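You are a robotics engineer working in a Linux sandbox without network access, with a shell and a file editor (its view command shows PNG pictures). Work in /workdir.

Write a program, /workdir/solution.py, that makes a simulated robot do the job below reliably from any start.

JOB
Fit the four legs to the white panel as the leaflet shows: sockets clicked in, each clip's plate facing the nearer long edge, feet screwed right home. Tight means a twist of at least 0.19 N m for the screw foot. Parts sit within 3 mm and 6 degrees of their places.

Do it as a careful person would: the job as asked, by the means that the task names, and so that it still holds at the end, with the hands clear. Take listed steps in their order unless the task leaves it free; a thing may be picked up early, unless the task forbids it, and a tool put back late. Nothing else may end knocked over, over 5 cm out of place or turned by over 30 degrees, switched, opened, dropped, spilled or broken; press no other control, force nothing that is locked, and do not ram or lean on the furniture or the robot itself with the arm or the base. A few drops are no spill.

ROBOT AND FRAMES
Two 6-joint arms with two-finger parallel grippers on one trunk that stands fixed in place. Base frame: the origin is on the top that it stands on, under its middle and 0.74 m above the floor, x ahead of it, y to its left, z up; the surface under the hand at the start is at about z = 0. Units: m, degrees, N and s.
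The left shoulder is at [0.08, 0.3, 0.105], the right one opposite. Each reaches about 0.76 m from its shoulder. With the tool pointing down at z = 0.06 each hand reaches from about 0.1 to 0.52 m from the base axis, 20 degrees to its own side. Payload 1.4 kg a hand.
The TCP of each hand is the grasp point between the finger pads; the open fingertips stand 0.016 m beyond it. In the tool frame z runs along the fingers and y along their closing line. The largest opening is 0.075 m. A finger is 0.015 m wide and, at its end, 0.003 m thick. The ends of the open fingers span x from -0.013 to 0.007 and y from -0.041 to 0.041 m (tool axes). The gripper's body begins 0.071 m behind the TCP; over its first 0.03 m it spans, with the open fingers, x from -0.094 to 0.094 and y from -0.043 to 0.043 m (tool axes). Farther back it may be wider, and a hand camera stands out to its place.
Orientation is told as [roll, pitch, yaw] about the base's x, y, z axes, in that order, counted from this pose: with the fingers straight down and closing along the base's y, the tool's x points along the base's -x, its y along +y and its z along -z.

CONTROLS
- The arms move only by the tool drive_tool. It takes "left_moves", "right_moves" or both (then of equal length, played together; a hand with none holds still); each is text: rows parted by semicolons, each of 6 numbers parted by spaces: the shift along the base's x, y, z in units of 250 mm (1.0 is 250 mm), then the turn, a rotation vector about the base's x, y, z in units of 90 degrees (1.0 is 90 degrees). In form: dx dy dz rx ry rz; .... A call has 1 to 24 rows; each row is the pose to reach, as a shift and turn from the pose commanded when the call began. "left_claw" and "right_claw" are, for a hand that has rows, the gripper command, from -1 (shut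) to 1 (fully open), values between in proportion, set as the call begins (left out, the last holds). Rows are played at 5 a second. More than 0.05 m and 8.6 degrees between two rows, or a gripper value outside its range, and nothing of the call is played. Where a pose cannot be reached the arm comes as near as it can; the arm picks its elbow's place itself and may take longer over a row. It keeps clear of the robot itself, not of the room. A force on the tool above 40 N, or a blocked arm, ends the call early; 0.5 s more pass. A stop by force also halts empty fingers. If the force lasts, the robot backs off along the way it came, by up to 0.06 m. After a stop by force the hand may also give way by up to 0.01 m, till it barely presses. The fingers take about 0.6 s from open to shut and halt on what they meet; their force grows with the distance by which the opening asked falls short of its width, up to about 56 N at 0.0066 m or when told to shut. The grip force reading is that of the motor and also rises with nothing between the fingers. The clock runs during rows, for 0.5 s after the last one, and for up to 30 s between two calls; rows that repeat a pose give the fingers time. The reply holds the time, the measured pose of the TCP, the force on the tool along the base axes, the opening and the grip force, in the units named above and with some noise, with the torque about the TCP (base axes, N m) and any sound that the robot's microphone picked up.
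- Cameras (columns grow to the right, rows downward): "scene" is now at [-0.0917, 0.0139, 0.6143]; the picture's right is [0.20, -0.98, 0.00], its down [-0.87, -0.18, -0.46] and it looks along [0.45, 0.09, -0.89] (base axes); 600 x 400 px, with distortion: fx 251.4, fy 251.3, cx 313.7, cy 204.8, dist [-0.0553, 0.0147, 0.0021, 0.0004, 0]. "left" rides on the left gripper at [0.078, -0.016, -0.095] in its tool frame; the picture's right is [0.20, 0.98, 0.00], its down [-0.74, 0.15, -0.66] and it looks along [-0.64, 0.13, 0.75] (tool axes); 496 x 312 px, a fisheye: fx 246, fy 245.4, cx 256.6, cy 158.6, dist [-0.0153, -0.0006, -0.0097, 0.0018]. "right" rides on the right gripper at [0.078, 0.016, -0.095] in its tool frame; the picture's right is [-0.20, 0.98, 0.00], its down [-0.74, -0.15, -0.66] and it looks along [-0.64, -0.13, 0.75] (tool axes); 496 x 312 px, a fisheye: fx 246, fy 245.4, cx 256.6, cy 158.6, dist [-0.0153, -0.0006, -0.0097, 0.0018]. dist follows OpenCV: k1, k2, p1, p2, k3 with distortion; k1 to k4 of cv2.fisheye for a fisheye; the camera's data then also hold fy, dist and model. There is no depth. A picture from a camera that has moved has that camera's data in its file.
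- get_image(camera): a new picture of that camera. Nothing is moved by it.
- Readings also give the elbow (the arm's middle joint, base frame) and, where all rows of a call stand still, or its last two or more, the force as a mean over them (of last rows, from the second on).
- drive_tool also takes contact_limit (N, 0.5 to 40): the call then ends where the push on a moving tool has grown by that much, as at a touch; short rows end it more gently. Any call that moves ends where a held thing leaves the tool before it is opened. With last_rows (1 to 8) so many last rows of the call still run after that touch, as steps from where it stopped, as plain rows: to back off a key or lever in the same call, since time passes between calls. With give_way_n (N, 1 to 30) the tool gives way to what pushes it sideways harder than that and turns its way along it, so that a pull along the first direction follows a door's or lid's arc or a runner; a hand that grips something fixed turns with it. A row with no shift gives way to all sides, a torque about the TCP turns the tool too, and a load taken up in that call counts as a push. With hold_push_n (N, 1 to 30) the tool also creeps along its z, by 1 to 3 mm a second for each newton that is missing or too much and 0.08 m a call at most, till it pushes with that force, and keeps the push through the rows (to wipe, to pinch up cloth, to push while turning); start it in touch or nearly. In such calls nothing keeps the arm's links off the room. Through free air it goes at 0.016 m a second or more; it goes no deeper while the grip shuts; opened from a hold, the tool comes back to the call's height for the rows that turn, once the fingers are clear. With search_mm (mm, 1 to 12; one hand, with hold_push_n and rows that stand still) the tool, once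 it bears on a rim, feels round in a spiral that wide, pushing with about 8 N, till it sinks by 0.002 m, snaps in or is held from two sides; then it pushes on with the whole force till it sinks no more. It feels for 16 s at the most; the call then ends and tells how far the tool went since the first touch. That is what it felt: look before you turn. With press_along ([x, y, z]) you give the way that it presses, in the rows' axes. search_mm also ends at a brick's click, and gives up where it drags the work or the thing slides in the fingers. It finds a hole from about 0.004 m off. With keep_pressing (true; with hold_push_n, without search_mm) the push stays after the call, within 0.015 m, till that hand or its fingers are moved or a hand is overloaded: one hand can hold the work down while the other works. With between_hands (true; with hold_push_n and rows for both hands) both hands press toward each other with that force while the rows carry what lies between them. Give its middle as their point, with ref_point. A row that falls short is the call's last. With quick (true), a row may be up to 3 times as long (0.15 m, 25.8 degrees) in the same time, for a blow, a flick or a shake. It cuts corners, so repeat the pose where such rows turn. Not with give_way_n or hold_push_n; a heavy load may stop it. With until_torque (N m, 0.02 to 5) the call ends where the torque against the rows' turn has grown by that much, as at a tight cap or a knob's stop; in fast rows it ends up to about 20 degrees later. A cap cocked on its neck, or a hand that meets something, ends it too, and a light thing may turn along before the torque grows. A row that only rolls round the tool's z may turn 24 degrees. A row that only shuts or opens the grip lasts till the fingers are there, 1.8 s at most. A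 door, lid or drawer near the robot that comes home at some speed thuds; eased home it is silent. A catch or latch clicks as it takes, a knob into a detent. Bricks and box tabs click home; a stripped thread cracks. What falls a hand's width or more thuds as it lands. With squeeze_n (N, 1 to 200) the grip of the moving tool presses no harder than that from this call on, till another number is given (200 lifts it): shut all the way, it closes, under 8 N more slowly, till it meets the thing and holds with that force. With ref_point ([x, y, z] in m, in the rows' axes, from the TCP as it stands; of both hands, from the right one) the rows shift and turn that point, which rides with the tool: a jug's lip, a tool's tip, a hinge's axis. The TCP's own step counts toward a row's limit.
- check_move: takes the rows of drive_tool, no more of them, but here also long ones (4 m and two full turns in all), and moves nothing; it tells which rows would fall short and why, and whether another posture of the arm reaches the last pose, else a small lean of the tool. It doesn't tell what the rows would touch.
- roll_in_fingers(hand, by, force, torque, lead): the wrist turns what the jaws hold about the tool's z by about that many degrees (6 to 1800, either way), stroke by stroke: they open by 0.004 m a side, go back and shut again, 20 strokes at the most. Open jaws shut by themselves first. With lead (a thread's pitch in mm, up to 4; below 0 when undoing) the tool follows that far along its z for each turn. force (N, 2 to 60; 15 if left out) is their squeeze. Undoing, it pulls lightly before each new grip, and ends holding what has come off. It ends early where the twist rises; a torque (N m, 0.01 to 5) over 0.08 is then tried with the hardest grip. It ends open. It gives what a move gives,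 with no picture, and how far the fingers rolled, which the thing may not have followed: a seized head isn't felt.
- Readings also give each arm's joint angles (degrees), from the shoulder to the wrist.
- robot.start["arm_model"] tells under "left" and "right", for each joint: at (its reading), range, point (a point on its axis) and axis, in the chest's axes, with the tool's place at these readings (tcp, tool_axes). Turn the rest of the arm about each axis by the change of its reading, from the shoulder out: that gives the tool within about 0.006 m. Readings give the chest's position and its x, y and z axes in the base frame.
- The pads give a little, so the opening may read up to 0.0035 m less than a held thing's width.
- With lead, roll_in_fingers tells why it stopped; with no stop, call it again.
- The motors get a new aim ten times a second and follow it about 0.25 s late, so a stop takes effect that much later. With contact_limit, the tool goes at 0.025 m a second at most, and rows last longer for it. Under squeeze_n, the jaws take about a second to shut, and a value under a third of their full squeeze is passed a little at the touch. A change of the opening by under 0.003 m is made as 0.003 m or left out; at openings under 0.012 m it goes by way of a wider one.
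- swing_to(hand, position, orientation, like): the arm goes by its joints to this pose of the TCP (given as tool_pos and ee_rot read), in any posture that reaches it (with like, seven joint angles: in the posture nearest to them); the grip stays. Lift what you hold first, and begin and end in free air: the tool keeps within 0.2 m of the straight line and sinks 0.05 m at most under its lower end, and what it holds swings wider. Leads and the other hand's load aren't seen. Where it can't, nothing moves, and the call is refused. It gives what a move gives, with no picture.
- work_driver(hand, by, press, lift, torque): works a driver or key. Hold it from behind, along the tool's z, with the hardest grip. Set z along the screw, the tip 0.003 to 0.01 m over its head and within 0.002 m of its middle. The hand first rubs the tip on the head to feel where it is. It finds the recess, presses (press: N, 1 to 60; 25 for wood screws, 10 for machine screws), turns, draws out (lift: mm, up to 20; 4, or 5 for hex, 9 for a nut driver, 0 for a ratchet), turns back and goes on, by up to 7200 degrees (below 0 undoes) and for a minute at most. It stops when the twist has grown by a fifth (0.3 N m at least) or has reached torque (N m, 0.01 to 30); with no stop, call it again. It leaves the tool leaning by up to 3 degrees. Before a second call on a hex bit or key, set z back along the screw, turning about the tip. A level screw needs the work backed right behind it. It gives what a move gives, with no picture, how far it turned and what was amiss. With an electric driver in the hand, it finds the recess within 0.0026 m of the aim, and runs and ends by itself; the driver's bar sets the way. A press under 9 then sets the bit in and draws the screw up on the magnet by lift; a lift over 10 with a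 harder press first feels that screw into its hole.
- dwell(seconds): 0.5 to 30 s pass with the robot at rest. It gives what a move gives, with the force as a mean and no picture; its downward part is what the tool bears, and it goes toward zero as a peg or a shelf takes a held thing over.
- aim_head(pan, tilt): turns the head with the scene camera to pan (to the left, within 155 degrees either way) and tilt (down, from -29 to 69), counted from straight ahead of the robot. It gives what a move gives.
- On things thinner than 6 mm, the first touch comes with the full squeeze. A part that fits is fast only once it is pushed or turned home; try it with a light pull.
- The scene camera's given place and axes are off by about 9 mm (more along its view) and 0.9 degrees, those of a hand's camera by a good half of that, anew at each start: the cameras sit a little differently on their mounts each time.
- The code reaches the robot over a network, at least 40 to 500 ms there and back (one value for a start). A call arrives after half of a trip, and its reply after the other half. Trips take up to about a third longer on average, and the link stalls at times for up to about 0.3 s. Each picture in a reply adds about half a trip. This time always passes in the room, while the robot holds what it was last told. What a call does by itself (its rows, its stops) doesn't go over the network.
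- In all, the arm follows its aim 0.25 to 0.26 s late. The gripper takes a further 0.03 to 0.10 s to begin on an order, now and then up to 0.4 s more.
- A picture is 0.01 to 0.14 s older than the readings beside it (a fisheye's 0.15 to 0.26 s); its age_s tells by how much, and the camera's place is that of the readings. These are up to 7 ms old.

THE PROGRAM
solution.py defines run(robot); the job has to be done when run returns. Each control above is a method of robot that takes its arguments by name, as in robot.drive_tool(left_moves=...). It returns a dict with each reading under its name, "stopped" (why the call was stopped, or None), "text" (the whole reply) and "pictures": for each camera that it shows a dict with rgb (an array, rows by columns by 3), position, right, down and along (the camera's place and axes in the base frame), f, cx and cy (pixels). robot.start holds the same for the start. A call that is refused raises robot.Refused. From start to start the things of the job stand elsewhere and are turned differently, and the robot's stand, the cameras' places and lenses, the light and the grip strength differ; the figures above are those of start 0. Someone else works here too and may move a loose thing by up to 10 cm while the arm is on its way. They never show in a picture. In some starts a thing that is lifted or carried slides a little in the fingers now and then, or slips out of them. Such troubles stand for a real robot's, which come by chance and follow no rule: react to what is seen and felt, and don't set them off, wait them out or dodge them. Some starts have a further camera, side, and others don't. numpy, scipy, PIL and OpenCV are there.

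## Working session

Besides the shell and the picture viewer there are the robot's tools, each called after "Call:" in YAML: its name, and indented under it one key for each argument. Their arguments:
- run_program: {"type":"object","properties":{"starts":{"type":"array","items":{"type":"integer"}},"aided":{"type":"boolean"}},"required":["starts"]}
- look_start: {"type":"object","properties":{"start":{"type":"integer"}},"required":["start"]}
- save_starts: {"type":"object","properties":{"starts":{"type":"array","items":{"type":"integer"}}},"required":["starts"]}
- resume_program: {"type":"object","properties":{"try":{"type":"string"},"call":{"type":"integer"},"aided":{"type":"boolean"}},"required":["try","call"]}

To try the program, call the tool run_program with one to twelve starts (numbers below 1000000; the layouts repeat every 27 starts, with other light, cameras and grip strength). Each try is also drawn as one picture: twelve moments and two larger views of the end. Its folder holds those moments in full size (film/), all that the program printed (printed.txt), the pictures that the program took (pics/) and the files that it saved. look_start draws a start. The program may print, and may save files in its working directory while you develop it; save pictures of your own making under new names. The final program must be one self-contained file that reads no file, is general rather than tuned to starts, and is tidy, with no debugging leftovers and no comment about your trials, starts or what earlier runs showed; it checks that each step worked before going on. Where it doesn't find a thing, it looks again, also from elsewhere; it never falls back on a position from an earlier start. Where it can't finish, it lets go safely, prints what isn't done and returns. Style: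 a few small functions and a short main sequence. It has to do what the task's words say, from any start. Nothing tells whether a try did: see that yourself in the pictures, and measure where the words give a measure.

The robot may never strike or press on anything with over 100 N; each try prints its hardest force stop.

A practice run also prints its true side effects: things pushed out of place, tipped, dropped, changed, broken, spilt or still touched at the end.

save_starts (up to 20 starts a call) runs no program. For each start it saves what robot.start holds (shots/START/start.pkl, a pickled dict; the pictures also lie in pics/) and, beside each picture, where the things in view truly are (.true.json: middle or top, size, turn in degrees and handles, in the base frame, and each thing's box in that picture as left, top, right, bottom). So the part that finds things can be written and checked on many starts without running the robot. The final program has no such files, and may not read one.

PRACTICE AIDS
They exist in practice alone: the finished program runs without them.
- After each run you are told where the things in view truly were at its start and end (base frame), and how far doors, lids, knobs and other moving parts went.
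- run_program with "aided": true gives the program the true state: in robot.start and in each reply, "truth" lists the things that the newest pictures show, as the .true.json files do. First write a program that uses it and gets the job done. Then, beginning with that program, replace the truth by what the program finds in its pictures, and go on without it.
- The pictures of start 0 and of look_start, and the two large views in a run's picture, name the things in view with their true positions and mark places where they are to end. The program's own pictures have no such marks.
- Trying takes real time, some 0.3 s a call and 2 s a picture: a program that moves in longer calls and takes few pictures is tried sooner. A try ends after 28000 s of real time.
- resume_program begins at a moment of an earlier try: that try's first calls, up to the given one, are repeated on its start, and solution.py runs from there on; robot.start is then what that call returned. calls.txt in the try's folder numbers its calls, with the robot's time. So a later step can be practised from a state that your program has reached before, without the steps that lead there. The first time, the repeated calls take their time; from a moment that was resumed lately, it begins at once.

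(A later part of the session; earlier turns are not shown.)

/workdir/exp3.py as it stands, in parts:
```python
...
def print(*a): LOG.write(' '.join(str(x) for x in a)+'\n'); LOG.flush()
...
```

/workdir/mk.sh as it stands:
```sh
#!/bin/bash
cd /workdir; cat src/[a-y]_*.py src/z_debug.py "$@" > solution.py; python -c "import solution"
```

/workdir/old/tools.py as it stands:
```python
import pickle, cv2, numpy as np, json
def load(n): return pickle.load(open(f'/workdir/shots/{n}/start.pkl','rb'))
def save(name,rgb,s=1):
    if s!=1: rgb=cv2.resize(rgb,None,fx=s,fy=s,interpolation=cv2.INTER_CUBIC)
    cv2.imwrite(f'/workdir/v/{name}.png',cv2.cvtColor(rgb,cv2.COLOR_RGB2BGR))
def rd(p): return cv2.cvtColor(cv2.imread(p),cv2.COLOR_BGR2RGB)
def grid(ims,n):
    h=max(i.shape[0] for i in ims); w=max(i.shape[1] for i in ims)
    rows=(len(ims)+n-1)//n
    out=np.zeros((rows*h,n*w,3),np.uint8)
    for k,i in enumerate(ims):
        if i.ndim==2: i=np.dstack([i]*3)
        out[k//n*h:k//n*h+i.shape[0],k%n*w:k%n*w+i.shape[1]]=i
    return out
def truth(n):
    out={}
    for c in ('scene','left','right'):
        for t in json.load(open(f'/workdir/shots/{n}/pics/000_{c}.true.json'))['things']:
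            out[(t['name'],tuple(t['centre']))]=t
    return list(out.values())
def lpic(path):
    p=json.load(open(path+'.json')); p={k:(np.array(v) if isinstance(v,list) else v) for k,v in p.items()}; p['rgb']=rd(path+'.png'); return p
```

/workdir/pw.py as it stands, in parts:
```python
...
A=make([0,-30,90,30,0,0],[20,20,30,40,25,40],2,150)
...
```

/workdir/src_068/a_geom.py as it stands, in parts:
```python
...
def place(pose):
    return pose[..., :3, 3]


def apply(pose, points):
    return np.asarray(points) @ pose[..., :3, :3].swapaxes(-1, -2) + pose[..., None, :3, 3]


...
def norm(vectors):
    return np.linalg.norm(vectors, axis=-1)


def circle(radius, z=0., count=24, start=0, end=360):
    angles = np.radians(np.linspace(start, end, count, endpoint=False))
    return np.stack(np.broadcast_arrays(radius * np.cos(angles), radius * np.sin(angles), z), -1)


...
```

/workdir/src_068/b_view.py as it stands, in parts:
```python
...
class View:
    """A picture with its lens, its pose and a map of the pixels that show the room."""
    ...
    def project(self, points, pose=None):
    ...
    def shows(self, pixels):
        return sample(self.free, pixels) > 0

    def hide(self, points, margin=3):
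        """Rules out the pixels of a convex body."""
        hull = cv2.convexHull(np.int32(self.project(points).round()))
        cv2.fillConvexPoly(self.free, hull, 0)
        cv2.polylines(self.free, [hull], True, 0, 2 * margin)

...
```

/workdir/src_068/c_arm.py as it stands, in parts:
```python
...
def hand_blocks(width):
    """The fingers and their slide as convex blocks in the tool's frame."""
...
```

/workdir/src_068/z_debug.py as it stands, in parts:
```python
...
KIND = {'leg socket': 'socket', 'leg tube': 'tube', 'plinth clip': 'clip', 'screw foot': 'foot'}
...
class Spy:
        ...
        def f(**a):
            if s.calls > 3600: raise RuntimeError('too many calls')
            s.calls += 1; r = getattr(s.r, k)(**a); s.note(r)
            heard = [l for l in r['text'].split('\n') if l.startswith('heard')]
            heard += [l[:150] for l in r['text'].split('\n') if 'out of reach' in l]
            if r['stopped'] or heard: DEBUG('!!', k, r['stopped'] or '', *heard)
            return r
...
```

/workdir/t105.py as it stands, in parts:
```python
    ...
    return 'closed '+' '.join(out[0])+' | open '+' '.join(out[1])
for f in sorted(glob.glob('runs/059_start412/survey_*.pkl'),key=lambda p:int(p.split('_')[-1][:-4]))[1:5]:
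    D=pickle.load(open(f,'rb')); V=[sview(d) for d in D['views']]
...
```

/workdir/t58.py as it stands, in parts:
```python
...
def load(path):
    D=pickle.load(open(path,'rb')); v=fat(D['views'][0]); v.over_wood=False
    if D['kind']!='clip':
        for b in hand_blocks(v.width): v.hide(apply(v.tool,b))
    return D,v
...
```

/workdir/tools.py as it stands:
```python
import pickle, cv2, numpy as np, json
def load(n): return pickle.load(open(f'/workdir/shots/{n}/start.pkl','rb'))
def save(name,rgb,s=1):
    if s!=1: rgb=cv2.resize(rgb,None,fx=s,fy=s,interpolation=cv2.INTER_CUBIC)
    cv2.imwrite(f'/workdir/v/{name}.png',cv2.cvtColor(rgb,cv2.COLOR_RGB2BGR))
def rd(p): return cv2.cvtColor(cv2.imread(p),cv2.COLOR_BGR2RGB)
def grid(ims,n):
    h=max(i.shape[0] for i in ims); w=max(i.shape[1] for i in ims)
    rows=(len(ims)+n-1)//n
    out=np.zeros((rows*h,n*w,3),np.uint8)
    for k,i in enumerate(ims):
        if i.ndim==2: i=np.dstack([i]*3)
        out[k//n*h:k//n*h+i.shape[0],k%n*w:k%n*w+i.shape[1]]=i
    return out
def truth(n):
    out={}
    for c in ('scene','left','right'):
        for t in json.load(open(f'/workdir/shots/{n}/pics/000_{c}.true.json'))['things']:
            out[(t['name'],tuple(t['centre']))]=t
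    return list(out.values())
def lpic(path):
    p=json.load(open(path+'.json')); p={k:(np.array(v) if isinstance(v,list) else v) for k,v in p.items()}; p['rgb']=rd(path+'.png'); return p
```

Call:
run_program:
  starts: [415,416,417,418,419,420,421,422,423,424,425,426]
  aided: true

```text
start 415: the program ran to its end; ended at 675 s after 559 calls; force stops 0; side effects: none; picture: runs/071_start415/film.png
truly, at the start (base frame, m): leg tube middle [0.384, 0.358, 0.048], turned 160.0 degrees; plinth clip middle [0.285, -0.163, 0.035], turned 64.0 degrees; leg tube middle [0.126, 0.39, 0.048], turned 153.0 degrees; plinth clip middle [0.293, -0.255, 0.035], turned 154.0 degrees; leg tube middle [0.516, 0.524, 0.048], turned -106.0 degrees; plinth clip middle [0.209, -0.295, 0.035], turned -90.0 degrees; leg tube middle [0.415, 0.557, 0.048], turned -153.0 degrees; plinth clip middle [0.287, -0.339, 0.035], turned -175.0 degrees; leg socket middle [0.215, 0.345, 0.034], turned -90.0 degrees; screw foot middle [0.382, -0.25, 0.019], turned 111.0 degrees; leg socket middle [0.107, 0.464, 0.02], turned -30.0 degrees; screw foot middle [0.198, -0.437, 0.019], turned 69.0 degrees; leg socket middle [0.134, 0.543, 0.02], turned 91.0 degrees; screw foot middle [0.098, -0.105, 0.019], turned -33.0 degrees; leg socket middle [0.221, 0.644, 0.02], turned 98.0 degrees; screw foot middle [0.503, -0.375, 0.019], turned 119.0 degrees
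truly, at the end (base frame, m): leg tube middle [0.33, 0.293, 0.028], turned 141.0 degrees; plinth clip middle [0.305, 0.069, 0.042], turned -131.0 degrees; leg tube middle [0.126, 0.39, 0.048], turned 153.0 degrees; plinth clip middle [0.281, -0.12, 0.035], turned 114.0 degrees; leg tube middle [0.516, 0.524, 0.048], turned -106.0 degrees; plinth clip middle [0.209, -0.295, 0.035], turned -90.0 degrees; leg tube middle [0.435, 0.447, 0.016], turned -172.0 degrees; plinth clip middle [0.287, -0.339, 0.035], turned -175.0 degrees; leg socket middle [0.444, 0.294, 0.025], turned -108.0 degrees; screw foot middle [0.389, -0.078, 0.019], turned 143.0 degrees; screw foot middle [0.198, -0.437, 0.019], turned 69.0 degrees; screw foot middle [0.068, -0.035, 0.019], turned -168.0 degrees; leg socket middle [0.38, 0.215, 0.038], turned 36.0 degrees; screw foot middle [0.337, -0.073, 0.018], turned -85.0 degrees
done

start 416: the program ran to its end; ended at 598 s after 582 calls; force stops 0; side effects: none; picture: runs/071_start416/film.png
truly, at the start (base frame, m): leg tube middle [0.244, 0.319, 0.048], turned -96.0 degrees; plinth clip middle [0.251, -0.137, 0.035], turned -91.0 degrees; leg tube middle [0.081, 0.505, 0.048], turned -158.0 degrees; plinth clip middle [0.33, -0.174, 0.035], turned -22.0 degrees; leg tube middle [0.434, 0.317, 0.048], turned -92.0 degrees; plinth clip middle [0.259, -0.245, 0.035], turned -90.0 degrees; leg tube middle [0.491, 0.502, 0.048], turned -140.0 degrees; plinth clip middle [0.259, -0.32, 0.035], turned -90.0 degrees; leg socket middle [0.206, 0.389, 0.022], turned -14.0 degrees; screw foot middle [0.158, 0.01, 0.019], turned 128.0 degrees; leg socket middle [0.17, 0.499, 0.02], turned 8.0 degrees; screw foot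 middle [0.097, -0.164, 0.019], turned 22.0 degrees; leg socket middle [0.265, 0.545, 0.034], turned -90.0 degrees; screw foot middle [0.476, -0.163, 0.019], turned 123.0 degrees; leg socket middle [0.249, 0.71, 0.02], turned -162.0 degrees; screw foot middle [0.238, -0.433, 0.019], turned 102.0 degrees
truly, at the end (base frame, m): 
done

start 417: the program ran to its end; ended at 794 s after 572 calls; force stops 0; side effects: none; picture: runs/071_start417/film.png
truly, at the start (base frame, m): leg tube middle [0.449, 0.416, 0.048], turned -33.0 degrees; plinth clip middle [0.259, 0.005, 0.035], turned -90.0 degrees; plinth clip middle [0.286, -0.074, 0.039], turned -51.0 degrees; leg tube middle [0.201, 0.629, 0.048], turned 20.0 degrees; plinth clip middle [0.365, -0.084, 0.035], turned 99.0 degrees; leg tube middle [0.014, 0.474, 0.048], turned -21.0 degrees; plinth clip middle [0.259, -0.22, 0.035], turned -90.0 degrees; leg socket middle [0.265, 0.495, 0.034], turned -90.0 degrees; screw foot middle [0.142, 0.07, 0.019], turned 170.0 degrees; leg socket middle [0.414, 0.542, 0.022], turned 130.0 degrees; screw foot middle [0.437, 0.036, 0.019], turned 38.0 degrees; leg socket middle [0.265, 0.645, 0.034], turned -90.0 degrees; screw foot middle [0.172, -0.235, 0.019], turned -4.0 degrees; leg socket middle [0.363, 0.727, 0.034], turned 23.0 degrees; screw foot middle [0.402, -0.272, 0.02], turned 138.0 degrees; leaflet middle [0.608, 0.209, 0.133], turned -84.0 degrees
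truly, at the end (base frame, m): 
done

start 418: the program ran to its end; ended at 669 s after 592 calls; force stops 0; side effects: none; picture: runs/071_start418/film.png
truly, at the start (base frame, m): leg tube middle [0.271, 0.443, 0.048], turned -108.0 degrees; plinth clip middle [0.344, -0.011, 0.035], turned -109.0 degrees; leg tube middle [0.051, 0.612, 0.048], turned -85.0 degrees; plinth clip middle [0.259, -0.07, 0.035], turned -90.0 degrees; leg tube middle [0.47, 0.805, 0.048], turned -84.0 degrees; plinth clip middle [0.31, -0.131, 0.035], turned -78.0 degrees; leg tube middle [0.059, 0.542, 0.048], turned 137.0 degrees; plinth clip middle [0.275, -0.215, 0.04], turned -48.0 degrees; leg socket middle [0.167, 0.539, 0.02], turned 24.0 degrees; screw foot middle [0.51, -0.189, 0.019], turned -87.0 degrees; leg socket middle [0.265, 0.57, 0.034], turned -90.0 degrees; screw foot middle [0.41, -0.144, 0.02], turned -55.0 degrees; leg socket middle [0.265, 0.72, 0.034], turned 42.0 degrees; screw foot middle [0.151, 0.025, 0.019], turned 101.0 degrees; leg socket middle [0.268, 0.818, 0.02], turned -74.0 degrees; screw foot middle [0.304, -0.322, 0.019], turned 1.0 degrees
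truly, at the end (base frame, m): leg tube middle [0.387, 0.149, 0.034], turned 124.0 degrees; plinth clip middle [0.364, 0.277, 0.027], turned -69.0 degrees; plinth clip middle [0.287, -0.029, 0.037], turned -91.0 degrees; leg tube middle [0.47, 0.805, 0.048], turned -84.0 degrees; plinth clip middle [0.346, -0.01, 0.035], turned -119.0 degrees; plinth clip middle [0.275, -0.215, 0.04], turned -48.0 degrees; leg socket middle [0.228, 0.247, 0.038], turned 54.0 degrees; screw foot middle [0.498, -0.03, 0.019], turned -175.0 degrees; leg socket middle [0.343, 0.345, 0.038], turned -116.0 degrees; screw foot middle [0.396, 0.092, 0.028], turned -22.0 degrees; leg socket middle [0.399, 0.317, 0.038], turned -17.0 degrees; screw foot middle [0.072, -0.008, 0.019], turned 110.0 degrees; leg socket middle [0.268, 0.818, 0.02], turned -74.0 degrees; screw foot middle [0.304, -0.322, 0.019], turned 1.0 degrees
done

start 419: the program ran to its end; ended at 625 s after 588 calls; force stops 0; side effects: none; picture: runs/071_start419/film.png
truly, at the start (base frame, m): leg tube middle [0.481, 0.415, 0.048], turned 134.0 degrees; plinth clip middle [0.351, -0.155, 0.035], turned -65.0 degrees; leg tube middle [0.516, 0.673, 0.048], turned -125.0 degrees; plinth clip middle [0.259, -0.17, 0.035], turned -90.0 degrees; leg tube middle [0.452, 0.643, 0.048], turned 153.0 degrees; plinth clip middle [0.289, -0.254, 0.038], turned 62.0 degrees; leg tube middle [0.25, 0.678, 0.048], turned 100.0 degrees; plinth clip middle [0.259, -0.32, 0.035], turned -90.0 degrees; leg socket middle [0.278, 0.33, 0.02], turned -156.0 degrees; screw foot middle [0.404, -0.04, 0.02], turned -114.0 degrees; leg socket middle [0.206, 0.43, 0.022], turned -135.0 degrees; screw foot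 middle [0.148, -0.336, 0.019], turned 168.0 degrees; leg socket middle [0.265, 0.545, 0.034], turned -90.0 degrees; screw foot middle [0.513, -0.118, 0.019], turned -160.0 degrees; leg socket middle [0.169, 0.625, 0.02], turned 145.0 degrees; screw foot middle [0.341, -0.397, 0.019], turned 52.0 degrees
truly, at the end (base frame, m): leg tube middle [0.481, 0.387, 0.016], turned 163.0 degrees; plinth clip middle [0.354, -0.076, 0.035], turned -66.0 degrees; leg tube middle [0.516, 0.673, 0.048], turned -125.0 degrees; plinth clip middle [0.251, -0.038, 0.009], turned -78.0 degrees; leg tube middle [0.452, 0.643, 0.048], turned 153.0 degrees; plinth clip middle [0.289, -0.254, 0.038], turned 62.0 degrees; leg tube middle [0.314, 0.543, 0.042], turned 96.0 degrees; plinth clip middle [0.259, -0.32, 0.035], turned -90.0 degrees; leg socket middle [0.34, 0.233, 0.038], turned -146.0 degrees; screw foot middle [0.44, -0.085, 0.019], turned -149.0 degrees; leg socket middle [0.206, 0.43, 0.022], turned -135.0 degrees; screw foot middle [0.148, -0.336, 0.019], turned 168.0 degrees; leg socket middle [0.361, 0.191, 0.038], turned -157.0 degrees; screw foot middle [0.42, -0.053, 0.031], turned -163.0 degrees; leg socket middle [0.35, 0.466, 0.043], turned 80.0 degrees; screw foot middle [0.41, -0.444, 0.019], turned 53.0 degrees
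done

start 420: the program ran to its end; ended at 654 s after 599 calls; force stops 0; side effects: none; picture: runs/071_start420/film.png
truly, at the start (base frame, m): leg tube middle [0.242, 0.384, 0.048], turned -23.0 degrees; plinth clip middle [0.317, -0.046, 0.035], turned 116.0 degrees; leg tube middle [0.398, 0.396, 0.048], turned -36.0 degrees; plinth clip middle [0.281, -0.13, 0.035], turned -97.0 degrees; leg tube middle [0.393, 0.49, 0.048], turned -151.0 degrees; plinth clip middle [0.21, -0.153, 0.038], turned 0.0 degrees; leg tube middle [0.428, 0.623, 0.048], turned -9.0 degrees; plinth clip middle [0.209, -0.27, 0.035], turned -90.0 degrees; leg socket middle [0.15, 0.447, 0.021], turned -100.0 degrees; screw foot middle [0.024, -0.163, 0.019], turned -64.0 degrees; leg socket middle [0.215, 0.52, 0.034], turned -90.0 degrees; screw foot middle [-0.02, 0.123, 0.019], turned -45.0 degrees; leg socket middle [0.122, 0.573, 0.02], turned -171.0 degrees; screw foot middle [0.311, -0.348, 0.019], turned 118.0 degrees; leg socket middle [0.15, 0.701, 0.021], turned 120.0 degrees; screw foot middle [0.472, -0.216, 0.019], turned 138.0 degrees
truly, at the end (base frame, m): 
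done

start 421: the program ran to its end; ended at 871 s after 591 calls; force stops 0; side effects: none; picture: runs/071_start421/film.png
truly, at the start (base frame, m): leg tube middle [0.042, 0.571, 0.048], turned -125.0 degrees; plinth clip middle [0.259, -0.095, 0.035], turned -90.0 degrees; leg tube middle [0.554, 0.44, 0.048], turned -113.0 degrees; plinth clip middle [0.287, -0.161, 0.038], turned 104.0 degrees; leg tube middle [0.452, 0.695, 0.048], turned -72.0 degrees; plinth clip middle [0.242, -0.243, 0.038], turned 0.0 degrees; leg tube middle [0.324, 0.715, 0.048], turned 35.0 degrees; plinth clip middle [0.309, -0.319, 0.035], turned -29.0 degrees; leg socket middle [0.191, 0.433, 0.02], turned 76.0 degrees; screw foot middle [0.408, -0.033, 0.019], turned -177.0 degrees; leg socket middle [0.265, 0.47, 0.034], turned -90.0 degrees; screw foot middle [0.206, -0.351, 0.02], turned 104.0 degrees; leg socket middle [0.157, 0.541, 0.02], turned 79.0 degrees; screw foot middle [0.159, -0.067, 0.019], turned -99.0 degrees; leg socket middle [0.225, 0.706, 0.02], turned 170.0 degrees; screw foot middle [0.301, -0.43, 0.019], turned 15.0 degrees
truly, at the end (base frame, m): leg tube middle [0.283, 0.559, 0.042], turned 177.0 degrees; plinth clip middle [0.289, -0.025, 0.009], turned -106.0 degrees; plinth clip middle [0.397, 0.022, 0.027], turned 80.0 degrees; leg tube middle [0.452, 0.695, 0.048], turned -72.0 degrees; plinth clip middle [0.242, -0.243, 0.038], turned 0.0 degrees; leg tube middle [0.421, 0.443, 0.016], turned 167.0 degrees; plinth clip middle [0.338, -0.293, 0.035], turned -17.0 degrees; leg socket middle [0.191, 0.433, 0.02], turned 76.0 degrees; screw foot middle [0.444, -0.021, 0.018], turned 108.0 degrees; leg socket middle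 [0.364, 0.425, 0.051], turned -49.0 degrees; screw foot middle [0.206, -0.351, 0.02], turned 104.0 degrees; leg socket middle [0.23, 0.504, 0.046], turned 55.0 degrees; screw foot middle [0.169, -0.046, 0.019], turned -128.0 degrees; leg socket middle [0.427, 0.368, 0.02], turned 87.0 degrees; screw foot middle [0.386, -0.041, 0.019], turned 161.0 degrees
done

start 422: the program ran to its end; ended at 735 s after 562 calls; force stops 0; side effects: none; picture: runs/071_start422/film.png
truly, at the start (base frame, m): leg tube middle [0.476, 0.363, 0.048], turned 44.0 degrees; plinth clip middle [0.259, -0.145, 0.035], turned -90.0 degrees; leg tube middle [0.073, 0.506, 0.048], turned -152.0 degrees; plinth clip middle [0.262, -0.221, 0.035], turned -88.0 degrees; leg tube middle [0.514, 0.519, 0.048], turned -113.0 degrees; plinth clip middle [0.261, -0.294, 0.035], turned -93.0 degrees; leg tube middle [0.411, 0.464, 0.048], turned 156.0 degrees; plinth clip middle [0.259, -0.37, 0.035], turned -90.0 degrees; leg socket middle [0.196, 0.331, 0.02], turned 39.0 degrees; screw foot middle [0.43, -0.176, 0.019], turned 26.0 degrees; leg socket middle [0.205, 0.417, 0.022], turned -118.0 degrees; screw foot middle [0.424, -0.34, 0.019], turned 76.0 degrees; leg socket middle [0.265, 0.495, 0.034], turned -90.0 degrees; screw foot middle [0.148, -0.085, 0.019], turned 98.0 degrees; screw foot middle [0.154, -0.248, 0.019], turned -148.0 degrees; leaflet middle [0.642, 0.066, 0.133], turned -72.0 degrees
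truly, at the end (base frame, m): leg tube middle [0.405, 0.272, 0.016], turned -91.0 degrees; plinth clip middle [0.259, -0.144, 0.035], turned -89.0 degrees; leg tube middle [0.073, 0.506, 0.048], turned -152.0 degrees; plinth clip middle [0.334, -0.057, 0.032], turned 54.0 degrees; plinth clip middle [0.261, -0.294, 0.035], turned -93.0 degrees; leg tube middle [0.437, 0.386, 0.016], turned 7.0 degrees; plinth clip middle [0.259, -0.37, 0.035], turned -90.0 degrees; leg socket middle [0.196, 0.331, 0.02], turned 39.0 degrees; screw foot middle [0.45, -0.261, 0.019], turned 24.0 degrees; leg socket middle [0.281, 0.282, 0.025], turned -140.0 degrees; screw foot middle [0.54, -0.056, 0.019], turned 22.0 degrees; leg socket middle [0.325, 0.348, 0.046], turned -109.0 degrees; screw foot middle [0.135, -0.028, 0.019], turned 84.0 degrees; leg socket middle [0.307, 0.558, 0.046], turned 52.0 degrees; screw foot middle [0.154, -0.248, 0.019], turned -148.0 degrees
done

start 423: the program ran to its end; ended at 697 s after 572 calls; force stops 0; side effects: none; picture: runs/071_start423/film.png
truly, at the start (base frame, m): leg tube middle [0.087, 0.67, 0.048], turned 141.0 degrees; plinth clip middle [0.331, -0.039, 0.035], turned -22.0 degrees; leg tube middle [0.413, 0.797, 0.048], turned -116.0 degrees; plinth clip middle [0.259, -0.12, 0.035], turned -90.0 degrees; leg tube middle [0.24, 0.772, 0.048], turned -102.0 degrees; plinth clip middle [0.296, -0.186, 0.038], turned -63.0 degrees; leg tube middle [0.494, 0.493, 0.048], turned -9.0 degrees; plinth clip middle [0.259, -0.27, 0.035], turned -90.0 degrees; leg socket middle [0.225, 0.392, 0.022], turned -135.0 degrees; screw foot middle [0.388, -0.376, 0.019], turned 84.0 degrees; leg socket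 middle [0.265, 0.52, 0.034], turned -90.0 degrees; screw foot middle [0.424, -0.158, 0.019], turned -113.0 degrees; leg socket middle [0.172, 0.552, 0.02], turned 127.0 degrees; screw foot middle [0.455, 0.013, 0.019], turned -42.0 degrees; leg socket middle [0.265, 0.67, 0.034], turned -90.0 degrees; screw foot middle [0.102, 0.03, 0.019], turned -38.0 degrees
truly, at the end (base frame, m): 
done

start 424: the program ran to its end; ended at 638 s after 576 calls; force stops 0; side effects: none; picture: runs/071_start424/film.png
truly, at the start (base frame, m): leg tube middle [0.447, 0.491, 0.048], turned -123.0 degrees; plinth clip middle [0.382, -0.023, 0.035], turned 115.0 degrees; leg tube middle [0.355, 0.57, 0.048], turned -90.0 degrees; plinth clip middle [0.259, -0.07, 0.035], turned -90.0 degrees; leg tube middle [0.121, 0.439, 0.048], turned 42.0 degrees; plinth clip middle [0.259, -0.145, 0.035], turned -90.0 degrees; leg tube middle [0.142, 0.578, 0.048], turned 159.0 degrees; plinth clip middle [0.333, -0.217, 0.035], turned 81.0 degrees; leg socket middle [0.207, 0.462, 0.022], turned -13.0 degrees; screw foot middle [0.089, 0.083, 0.019], turned 73.0 degrees; leg socket middle [0.265, 0.57, 0.034], turned -90.0 degrees; screw foot middle [0.11, -0.176, 0.019], turned -20.0 degrees; leg socket middle [0.265, 0.645, 0.034], turned -90.0 degrees; screw foot middle [0.467, 0.041, 0.019], turned 81.0 degrees; leg socket middle [0.274, 0.789, 0.02], turned -145.0 degrees; screw foot middle [0.164, -0.08, 0.019], turned -86.0 degrees
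truly, at the end (base frame, m): leg tube middle [0.447, 0.491, 0.048], turned -123.0 degrees; plinth clip middle [0.538, 0.213, 0.024], turned 35.0 degrees; leg tube middle [0.289, 0.281, 0.034], turned -68.0 degrees; plinth clip middle [0.367, 0.153, 0.027], turned -88.0 degrees; leg tube middle [0.121, 0.439, 0.048], turned 42.0 degrees; plinth clip middle [0.246, 0.067, 0.024], turned 125.0 degrees; leg tube middle [0.444, 0.147, 0.034], turned -75.0 degrees; plinth clip middle [0.333, -0.217, 0.035], turned 81.0 degrees; leg socket middle [0.198, 0.485, 0.025], turned 169.0 degrees; screw foot middle [0.3, 0.141, 0.036], turned 86.0 degrees; screw foot middle [0.11, -0.176, 0.019], turned -20.0 degrees; leg socket middle [0.36, 0.65, 0.043], turned 93.0 degrees; screw foot middle [0.486, 0.13, 0.018], turned 74.0 degrees; leg socket middle [0.274, 0.789, 0.02], turned -145.0 degrees; screw foot middle [0.252, -0.017, 0.044], turned -63.0 degrees
done

start 425: the program ran to its end; ended at 634 s after 604 calls; force stops 0; side effects: none; picture: runs/071_start425/film.png
truly, at the start (base frame, m): leg tube middle [0.216, 0.331, 0.048], turned -8.0 degrees; plinth clip middle [0.259, -0.095, 0.035], turned -90.0 degrees; leg tube middle [0.411, 0.411, 0.048], turned 6.0 degrees; plinth clip middle [0.259, -0.17, 0.035], turned -90.0 degrees; leg tube middle [0.335, 0.713, 0.048], turned 110.0 degrees; plinth clip middle [0.259, -0.245, 0.035], turned -90.0 degrees; leg tube middle [0.411, 0.645, 0.048], turned -113.0 degrees; plinth clip middle [0.321, -0.307, 0.035], turned 180.0 degrees; leg socket middle [0.307, 0.351, 0.033], turned 130.0 degrees; screw foot middle [0.371, -0.016, 0.019], turned 99.0 degrees; leg socket middle [0.171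, 0.469, 0.02], turned -106.0 degrees; screw foot middle [0.223, -0.388, 0.019], turned -67.0 degrees; leg socket middle [0.17, 0.579, 0.02], turned 116.0 degrees; screw foot middle [0.429, -0.342, 0.019], turned 52.0 degrees; leg socket middle [0.232, 0.682, 0.021], turned -176.0 degrees; screw foot middle [0.151, -0.107, 0.019], turned -12.0 degrees
truly, at the end (base frame, m): 
done

start 426: the program ran to its end; ended at 774 s after 576 calls; force stops 0; side effects: none; picture: runs/071_start426/film.png
truly, at the start (base frame, m): leg tube middle [0.419, 0.579, 0.048], turned -65.0 degrees; plinth clip middle [0.209, -0.045, 0.035], turned -90.0 degrees; leg tube middle [0.112, 0.397, 0.048], turned 84.0 degrees; plinth clip middle [0.244, -0.116, 0.038], turned -149.0 degrees; leg tube middle [0.277, 0.727, 0.048], turned -31.0 degrees; plinth clip middle [0.209, -0.195, 0.035], turned -90.0 degrees; leg tube middle [0.217, 0.763, 0.048], turned 122.0 degrees; plinth clip middle [0.291, -0.268, 0.035], turned 66.0 degrees; leg socket middle [0.364, 0.412, 0.022], turned 80.0 degrees; screw foot middle [0.19, 0.032, 0.019], turned -75.0 degrees; leg socket middle [0.215, 0.52, 0.034], turned -90.0 degrees; screw foot middle [0.377, -0.244, 0.019], turned 61.0 degrees; leg socket middle [0.215, 0.595, 0.034], turned -90.0 degrees; leg socket middle [0.151, 0.675, 0.021], turned 60.0 degrees; screw foot middle [0.104, 0.005, 0.019], turned -105.0 degrees; leaflet middle [0.584, 0.287, 0.133], turned -73.0 degrees
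truly, at the end (base frame, m): leg tube middle [0.422, 0.355, 0.016], turned 40.0 degrees; plinth clip middle [0.212, -0.039, 0.035], turned -150.0 degrees; leg tube middle [0.112, 0.397, 0.048], turned 84.0 degrees; plinth clip middle [0.296, -0.156, 0.035], turned -152.0 degrees; leg tube middle [0.307, 0.586, 0.042], turned -19.0 degrees; plinth clip middle [0.209, -0.195, 0.035], turned -90.0 degrees; leg tube middle [0.217, 0.763, 0.048], turned 122.0 degrees; plinth clip middle [0.298, -0.268, 0.035], turned 66.0 degrees; leg socket middle [0.376, 0.422, 0.02], turned 67.0 degrees; screw foot middle [0.477, 0.092, 0.019], turned -3.0 degrees; leg socket middle [0.285, 0.47, 0.046], turned -114.0 degrees; screw foot middle [0.398, -0.254, 0.019], turned -7.0 degrees; leg socket middle [0.332, 0.378, 0.025], turned 29.0 degrees; screw foot middle [0.145, -0.366, 0.019], turned 75.0 degrees; leg socket middle [0.389, 0.542, 0.025], turned 43.0 degrees; screw foot middle [0.279, 0.073, 0.041], turned -79.0 degrees
done
```

```bash
cd /workdir; cat > t112.py <<'E'
from rb import *
import collections
tab = collections.defaultdict(list)
for d in sorted(glob.glob('/workdir/runs/071_*')):
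    B = pickle.load(open(d + '/before.pkl', 'rb')); A = pickle.load(open(d + '/after.pkl', 'rb'))
    D = pickle.load(open(sorted(glob.glob(d + '/survey_*.pkl'), key=lambda f: int(f.split('_')[-1][:-4]))[-1], 'rb'))
    print(d[-3:], len([t for t in A if t['name'] in KIND]), len([t for t in D['truth'] if t['name'] in KIND]), end='; ')
    for t in A:
        if t['name'] in KIND and not any(u['name'] == t['name'] and norm(np.subtract(u['centre'], t['centre'])) < 0.002 for u in B):
            tab[KIND[t['name']]].append((int(t['tilt']), round(t['centre'][2] * 1000)))
print(); print(A[0])
for k, v in tab.items(): print(k, len(v), sorted(v))
E
python t112.py; cat t60.py
```

```text
415 16 16; 416 0 0; 417 15 15; 418 16 16; 419 16 16; 420 0 0; 421 16 16; 422 16 16; 423 0 0; 424 16 16; 425 0 0; 426 16 16; 
{'name': 'leaflet', 'centre': [0.584, 0.287, 0.133], 'size': [0.42, 0.193, 0.265], 'yaw': -73.0, 'tilt': 0, 'foot_top_z': [0.0, 0.265]}
socket 25 [(0, 38), (0, 38), (24, 43), (29, 20), (29, 20), (29, 20), (29, 20), (29, 20), (29, 38), (29, 38), (29, 38), (29, 38), (29, 38), (29, 46), (29, 46), (29, 46), (30, 46), (35, 46), (106, 25), (106, 25), (106, 25), (106, 25), (106, 25), (106, 51), (133, 43)]
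tube 16 [(0, 74), (74, 28), (89, 42), (90, 16), (90, 16), (90, 16), (90, 16), (90, 16), (90, 16), (90, 16), (90, 34), (90, 34), (90, 34), (90, 34), (90, 42), (90, 42)]
clip 20 [(0, 9), (0, 27), (0, 27), (0, 27), (0, 35), (0, 35), (0, 35), (0, 35), (0, 35), (0, 35), (0, 35), (7, 37), (90, 24), (90, 24), (90, 42), (180, 9), (180, 9), (180, 9), (180, 27), (180, 32)]
foot 24 [(0, 19), (0, 19), (0, 19), (58, 19), (58, 19), (58, 19), (58, 19), (58, 19), (58, 19), (58, 19), (58, 19), (59, 18), (59, 36), (60, 18), (60, 18), (60, 36), (60, 44), (99, 28), (124, 31), (171, 41), (180, 19), (180, 19), (180, 19), (180, 19)]
from off import *
S.DEBUG=lambda *a,**k:None
def sview(d):
    v=fat(d)
    for b in hand_blocks(v.width): v.hide(apply(v.tool,b))
    return v
if __name__=='__main__':
    ims=[]
    D=pickle.load(open('runs/038_start235/shot_258_lost.pkl','rb')); v=sview(D['views'][0])
    P,s=find_part([v],'socket',centre_of('socket',D['pose'])); print(s)
    im,f=crop(v,centre_of('socket',P),85,2); im=gam(im,0.7); px=v.project(apply(P,outline_in(v,'socket',P)[0]))
    for q,ok in zip(f(px),v.shows(px)): cv2.circle(im,tuple(np.int32(q.round())),1*int(ok),(255,0,0),-1)
    ims.append(im)
    D=pickle.load(open('runs/038_start296/survey_700.pkl','rb')); V=[sview(d) for d in D['views']]
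    print([(t['name'],t['centre'],t['tilt']) for t in D['truth'] if 'tube' in t['name']])
    c=np.array([0.092,0.501,0.048])
    for v in best_views(V,c): ims.append(gam(crop(v,c,85,2)[0],0.7)); print(find_part([v],'tube',c,0.012)[1])
    print(find_part(best_views(V,c),'tube',c,0.012)[1])
    wood, black, grey, white = sum(colours(view, 0.035) for view in V)
    share=cv2.GaussianBlur(black / (black + 2 * wood + white + 0.5), (0, 0), 2)
    i=np.unravel_index(norm(MAP-c[:2]).argmin(),share.shape); print(share[i[0]-4:i[0]+5:2,i[1]-4:i[1]+5:2].round(2))
    ims.append(np.uint8(share*255)); 
    print(peaks(share,0.3,TABLE))
    tools.save('a',tools.grid(ims,3),1.2)
```

```bash
cd /workdir; ./mk.sh; cat off.py; cat > t113.py <<'E'
from rb import *
def sview(d):
    v = View(d['lens'], d['pose']); v.tool = d['tool']; v.width = d['width']
    for b in hand_blocks(v.width): v.hide(apply(v.tool, b))
    return v
def last_survey(d): return pickle.load(open(sorted(glob.glob(d + '/survey_*.pkl'), key=lambda f: int(f.split('_')[-1][:-4]))[-1], 'rb'))
def crop(v, c, half, s):
    u = v.project(np.array([c]))[0]; M = np.array([[s, 0, s * (half - u[0])], [0, s, s * (half - u[1])]])
    im = cv2.warpAffine(v.lens['rgb'], M, (2 * half * s, 2 * half * s), flags=cv2.INTER_CUBIC)
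    return np.uint8(255 * (im / 255.) ** 0.7), lambda p: p * s + M[:, 2]
if __name__ == '__main__':
    ims = []
    for d in sorted(glob.glob('/workdir/runs/071_*')):
        D = last_survey(d); V = None
        for t in D['truth']:
            if eval(sys.argv[1]):
                V = V or [sview(x) for x in D['views']]; c = np.array(t['centre'])
                ok = [v for v in V if v.shows(v.project(circle(0.03) + c)).mean() > 0.9]
                ok = sorted(ok, key=lambda v: norm(place(v.pose) - c))[:6]
                ims += [crop(v, c, 55, 2)[0] for v in ok] + [np.zeros((220, 220, 3), np.uint8)] * (6 - len(ok))
    tools.save('g', tools.grid(ims[:36], 6))
E
python t113.py "t['name']=='leg tube' and t['tilt']>60"
```

```text
import solution as S, numpy as np, pickle, tools, cv2
from solution import *
S.DEBUG=print
def fat(d):
    v=View(d['lens'],d['pose']); v.__dict__.update({k:x for k,x in d.items() if k not in('rgb','free')}); return v
class R0:
    start=tools.load(0)
def arm_of(side): return Arm(R0,side)
def data(run):
    D=pickle.load(open(f'runs/{run}/data.pkl','rb')); A={}
    for h,c in D['cal'].items():
        a=A[h]=arm_of(h); a.offsets,a.sag,a.base,a.mount=c
    D['arms']=A
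    for k in('close','survey'):
        D[k]=[A[d['who']].locate(fat(d)) if d['who'] in A else fat(d) for d in D[k]]
    return D
def crop(v,c,r=55,s=2,im=None):
    u=v.project([c])[0]; im=v.lens['rgb'] if im is None else im
    M=np.array([[s,0,s*(r-u[0])],[0,s,s*(r-u[1])]]); return cv2.warpAffine(im,M,(2*r*s,2*r*s),flags=cv2.INTER_CUBIC), (lambda uv: uv*s+M[:,2])
def gam(im,g=0.55): return np.uint8(255*(im/255.)**g)
def tilt_of(P): return np.degrees(np.arccos(np.clip(P[2,2],-1,1)))
def centre_of(kind,P): return apply(P,[[0.0065*(kind=='clip'),0,HEIGHT[kind]/2]])[0]
def drawfit(v,kind,P,r=55,s=2):
    im,f=crop(v,centre_of(kind,P),r,s); im=gam(im,0.7)
    pts=outline_in(v,kind,P)[0]
    for u in f(v.project(apply(P,pts))): cv2.circle(im,tuple(np.int32(u.round())),1,(255,0,0),-1)
    return im
def groups(D):
    G={}
    for v in D['close']: G.setdefault(tuple(v.truth['centre']),[]).append(v)
    return [(KIND[g[0].truth['name']],g[0].truth,g) for g in G.values()]
```

View /workdir/v/g.png

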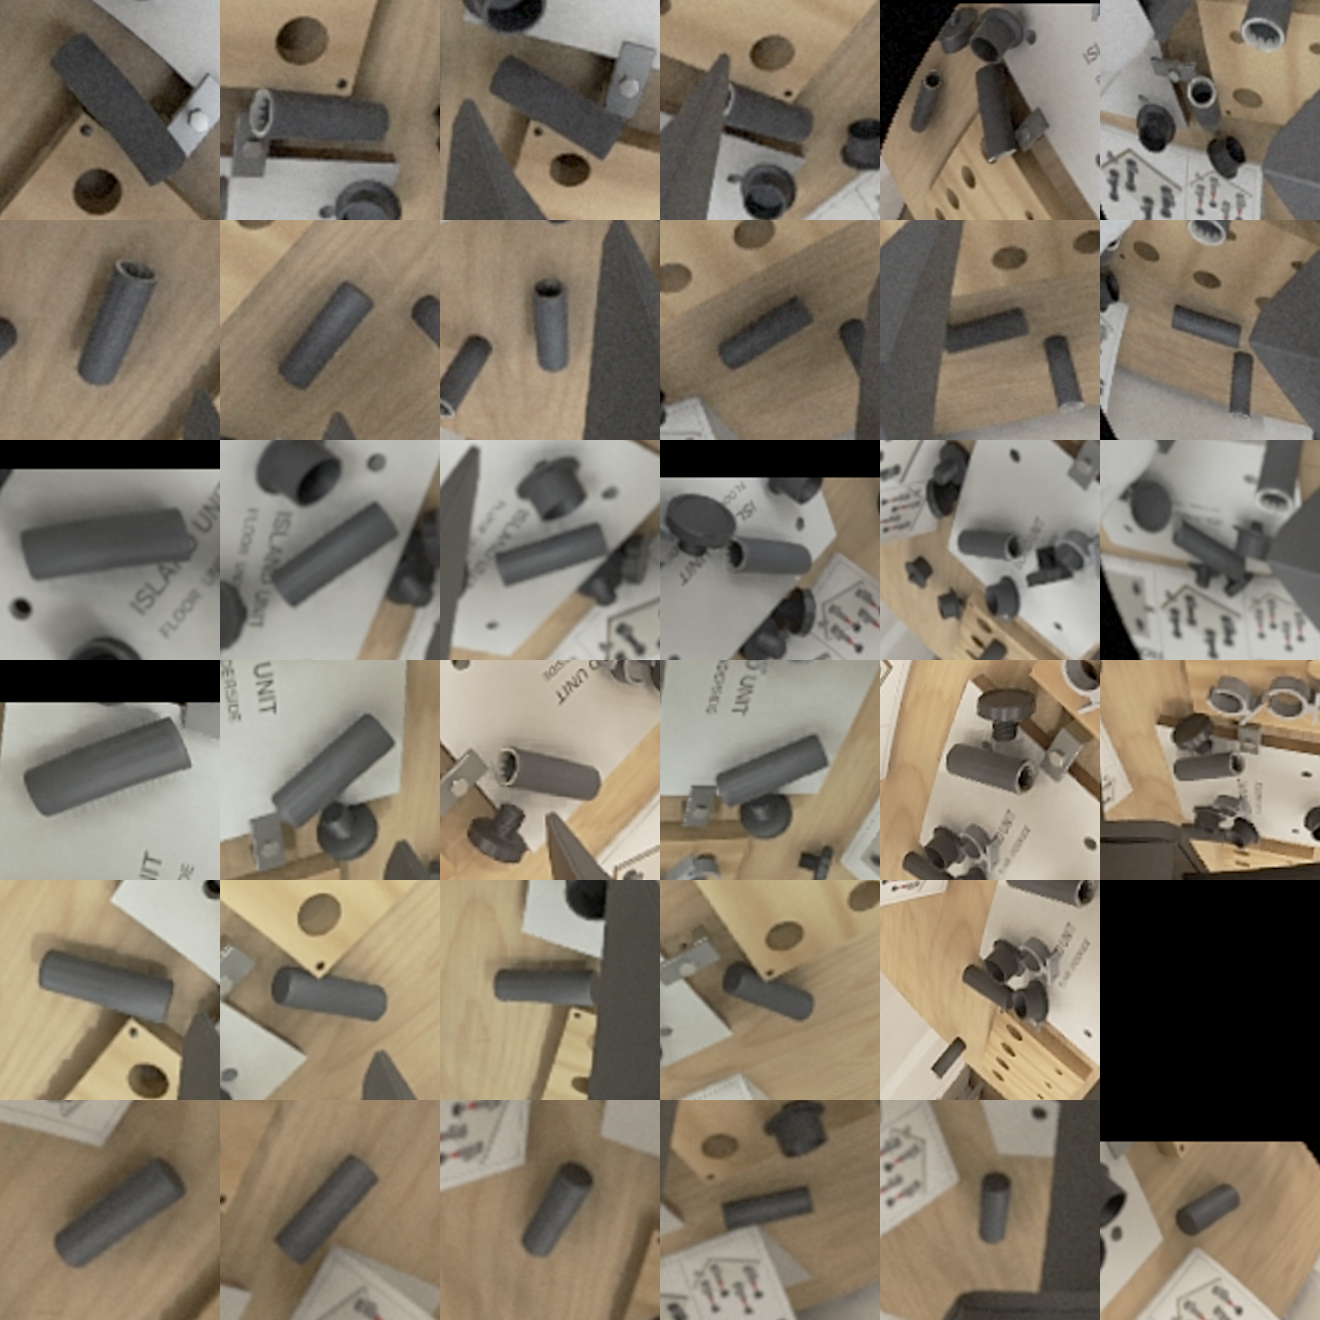

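```bash
cd /workdir; python t113.py "t['name']=='plinth clip' and (t['centre'][2]==0.027 or 45<t['tilt']<135)"
```

```text
(no output)
```

View /workdir/v/g.png

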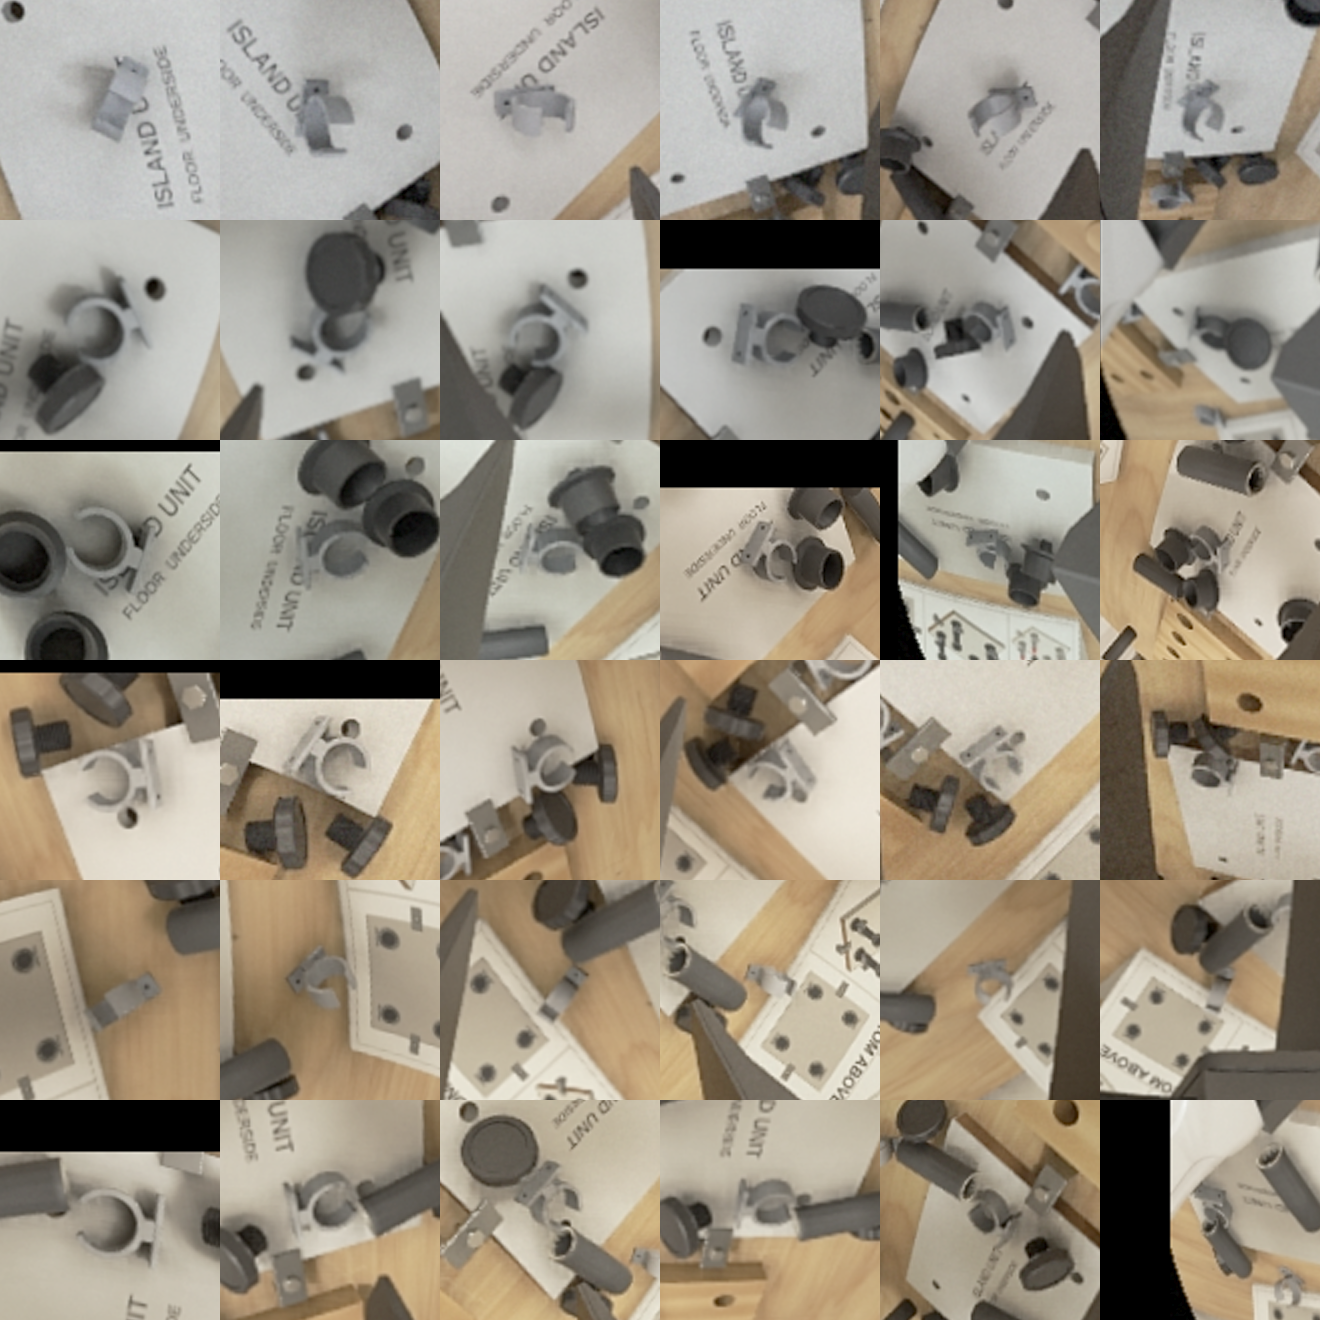

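```bash
cd /workdir; cat ed.py; grep -n "DEBUG\|KEEP\|SURVEYED\|CHECK\|DUMP" src/[f-y]_*.py | cut -c1-210; grep -n "LEANS\|TIPPED" src/*.py | cut -c1-160
```

```text
def rep(f,a,b):
    f=f if '.' in f else __import__('glob').glob(f'/workdir/src/{f}_*.py')[0]
    s=open(f).read(); assert s.count(a)==1,(f,a,s.count(a)); open(f,'w').write(s.replace(a,b))
src/h_survey.py:37:    DEBUG('leaflet', score, yaw, place(shift(x, y) @ turn(z=yaw) @ shift(0.0965)))
src/h_survey.py:90:    for r, c in zip(*linear_sum_assignment(-scores)):  # DEBUG
src/h_survey.py:91:        if fits[r][c][0]: DEBUG('site', wanted[c], fits[r][c][1], {k: round(float(v[1]), 2) for k, v in list(things.values())[r].items()}, TRUE(fits[r][c][0]))  # DEBUG
src/i_bench.py:84:        SURVEYED(self, views)
src/i_bench.py:88:        DEBUG('survey', *['%s %s' % (part.kind, TRUE(part)) for part in self.loose], sep='\n   ')
src/j_plan.py:64:    if risk < np.inf: DEBUG('move', kind, 'leg', move[3], 'risk', risk, move[0].side, move[1].middle, 'direct' if move[4] is None else place(move[4]))  # DEBUG
src/j_plan.py:83:    DEBUG('drag', risk, drag[0].side, drag[2], drag[0].readings_for(clip.pose @ drag[1]).round())
src/k_carry.py:10:    DEBUG('  grasp lean', LEANS[risk.argmin() // len(SPINS)], 'risk', risk.min(), arm.readings_for(tools[risk.argmin()]).round())
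src/k_carry.py:28:    DEBUG('  look', score, TRUE(Part(kind, pose), True))
src/k_carry.py:30:        KEEP('lost', views, part)
src/k_carry.py:46:    KEEP('pick', views, part)
src/k_carry.py:66:        DEBUG('  met', x, y, z, arm.force)
src/k_carry.py:69:    before = MM(place(arm.tool) - place(tool))  # DEBUG
src/k_carry.py:71:    DEBUG('  shut', before, MM(place(arm.tool) - place(tool)), MM(arm.width))
src/k_carry.py:101:    DEBUG('  fits', kept[1], best(moved)[1])
src/k_carry.py:113:    DEBUG('  load', MM(place(inv(view.tool) @ pose) - place(arm.held.pose)), turn_between(arm.held.pose, inv(view.tool) @ pose).round(1), MM(arm.width), TRUE(Part(kind, pose), True))
src/k_carry.py:114:    KEEP('load', [view], Part(kind, view.tool @ arm.held.pose))
src/k_carry.py:128:    DEBUG('  carry risk', risk.min(), goal.round())
src/k_carry.py:152:    DEBUG('  down', MM(place(arm.tool) - place(tool)), arm.force)
src/k_carry.py:168:    DEBUG('  dragged', MM(place(arm.tool) - place(tool)), arm.force)
src/l_fit.py:28:        DEBUG('  under', TRUE(Part(UNDER[kind], pose), True))
src/l_fit.py:29:    DEBUG('  mouth', score, MM((apply(pose, [mouth]) - apply(expected, [mouth]))[0]))
src/l_fit.py:42:        DEBUG('    push', force, MM(held_end(arm) - mouth), arm.force)
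src/l_fit.py:80:            DEBUG('   hop', MM(spot)[:2], went, MM(landed), arm.force)
src/l_fit.py:102:        DEBUG('  binds', MM(place(arm.tool) - place(tool)), arm.force)
src/l_fit.py:105:    DEBUG('  seated', MM(place(arm.tool) - place(tool)), arm.force)
src/l_fit.py:123:        pose = _  # DEBUG
src/l_fit.py:124:        DEBUG('  fitted', score, MM(place(pose) - place(seat)), turn_between(seat, pose).round(1), TRUE(Part(kind, pose), True))
src/l_fit.py:125:        KEEP('fitted%d' % leg, [view], parts[kind])
src/m_screw.py:40:        DEBUG('screw', 'risk', risk - 240 / half, arm.side, 'half', half, 'way', way, 'lean', LEANS[lean], arm.readings_for(self.foot(0) @ grasps('foot')[lean, spin]).round())
src/m_screw.py:82:            DEBUG('   pressed', self.arm.force)
src/m_screw.py:91:        DEBUG('   stroke', self.twist(), self.arm.force, MM(place(self.arm.tool) - place(self.foot(self.angle) @ self.grasp)))
src/m_screw.py:100:        before = LEG(self, True)  # DEBUG
src/m_screw.py:106:        DEBUG('   tighten', before[-3:], push, (self.arm.aim - self.arm.joints).round(1), np.mean(twists[-3:]), np.round(twists, 2), self.arm.force, MM(place(self.arm.tool) - place(self.foot(
src/m_screw.py:119:        DEBUG('  clip', score, yaw_of(inv(self.hole) @ pose), MM(place(pose) - place(self.parts['clip'].pose)), LEG(self))
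src/m_screw.py:120:        KEEP('clip', views, Part('clip', pose))
src/m_screw.py:135:            DEBUG('   turn', start, tilt, self.twist(), self.arm.force, LEG(self, True))
src/y_main.py:29:                CHECK(bench)
src/y_main.py:32:            DEBUG('FAILED', trouble)
src/y_main.py:42:            CHECK(bench)
src/y_main.py:46:                    CHECK(bench)
src/y_main.py:66:    robot = Spy(robot)  # DEBUG
src/f_parts.py:11:TIPPED = {'socket': 33, 'tube': 90, 'foot': 58}  # how far a part leans once it has tipped over
src/f_parts.py:154:        turns = turn(*np.vstack([np.zeros(3), circle(TIPPED[kind], count=TIPPED[kind] // 4)]).T)
src/g_grasp.py:5:LEANS = np.arange(-45, 66, 5)
src/g_grasp.py:44:    leans, spins = LEANS[:, None], SPINS[None]
src/g_grasp.py:87:    return risk + (aside / 25) ** 2 + ((LEANS[:, None] - 15) / 35) ** 2 + (dip.clip(0) / 0.006) ** 2
src/j_plan.py:70:    in_ring = grasps('clip')[abs(LEANS - 5) <= 15].reshape(-1, 4, 4)
src/k_carry.py:10:    DEBUG('  grasp lean', LEANS[risk.argmin() // len(SPINS)], 'risk', risk.min(), arm.readings_for(tools[risk.argmin()]).round())
src/m_screw.py:26:        entry = np.searchsorted(LEANS, np.maximum(LEANS, 15))  # an upright hand cannot rise far near the shoulder
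src/m_screw.py:40:        DEBUG('screw', 'risk', risk - 240 / half, arm.side, 'half', half, 'way', way, 'lean', LEANS[lean], arm.readings_for(self.foot(0) @ gra
```

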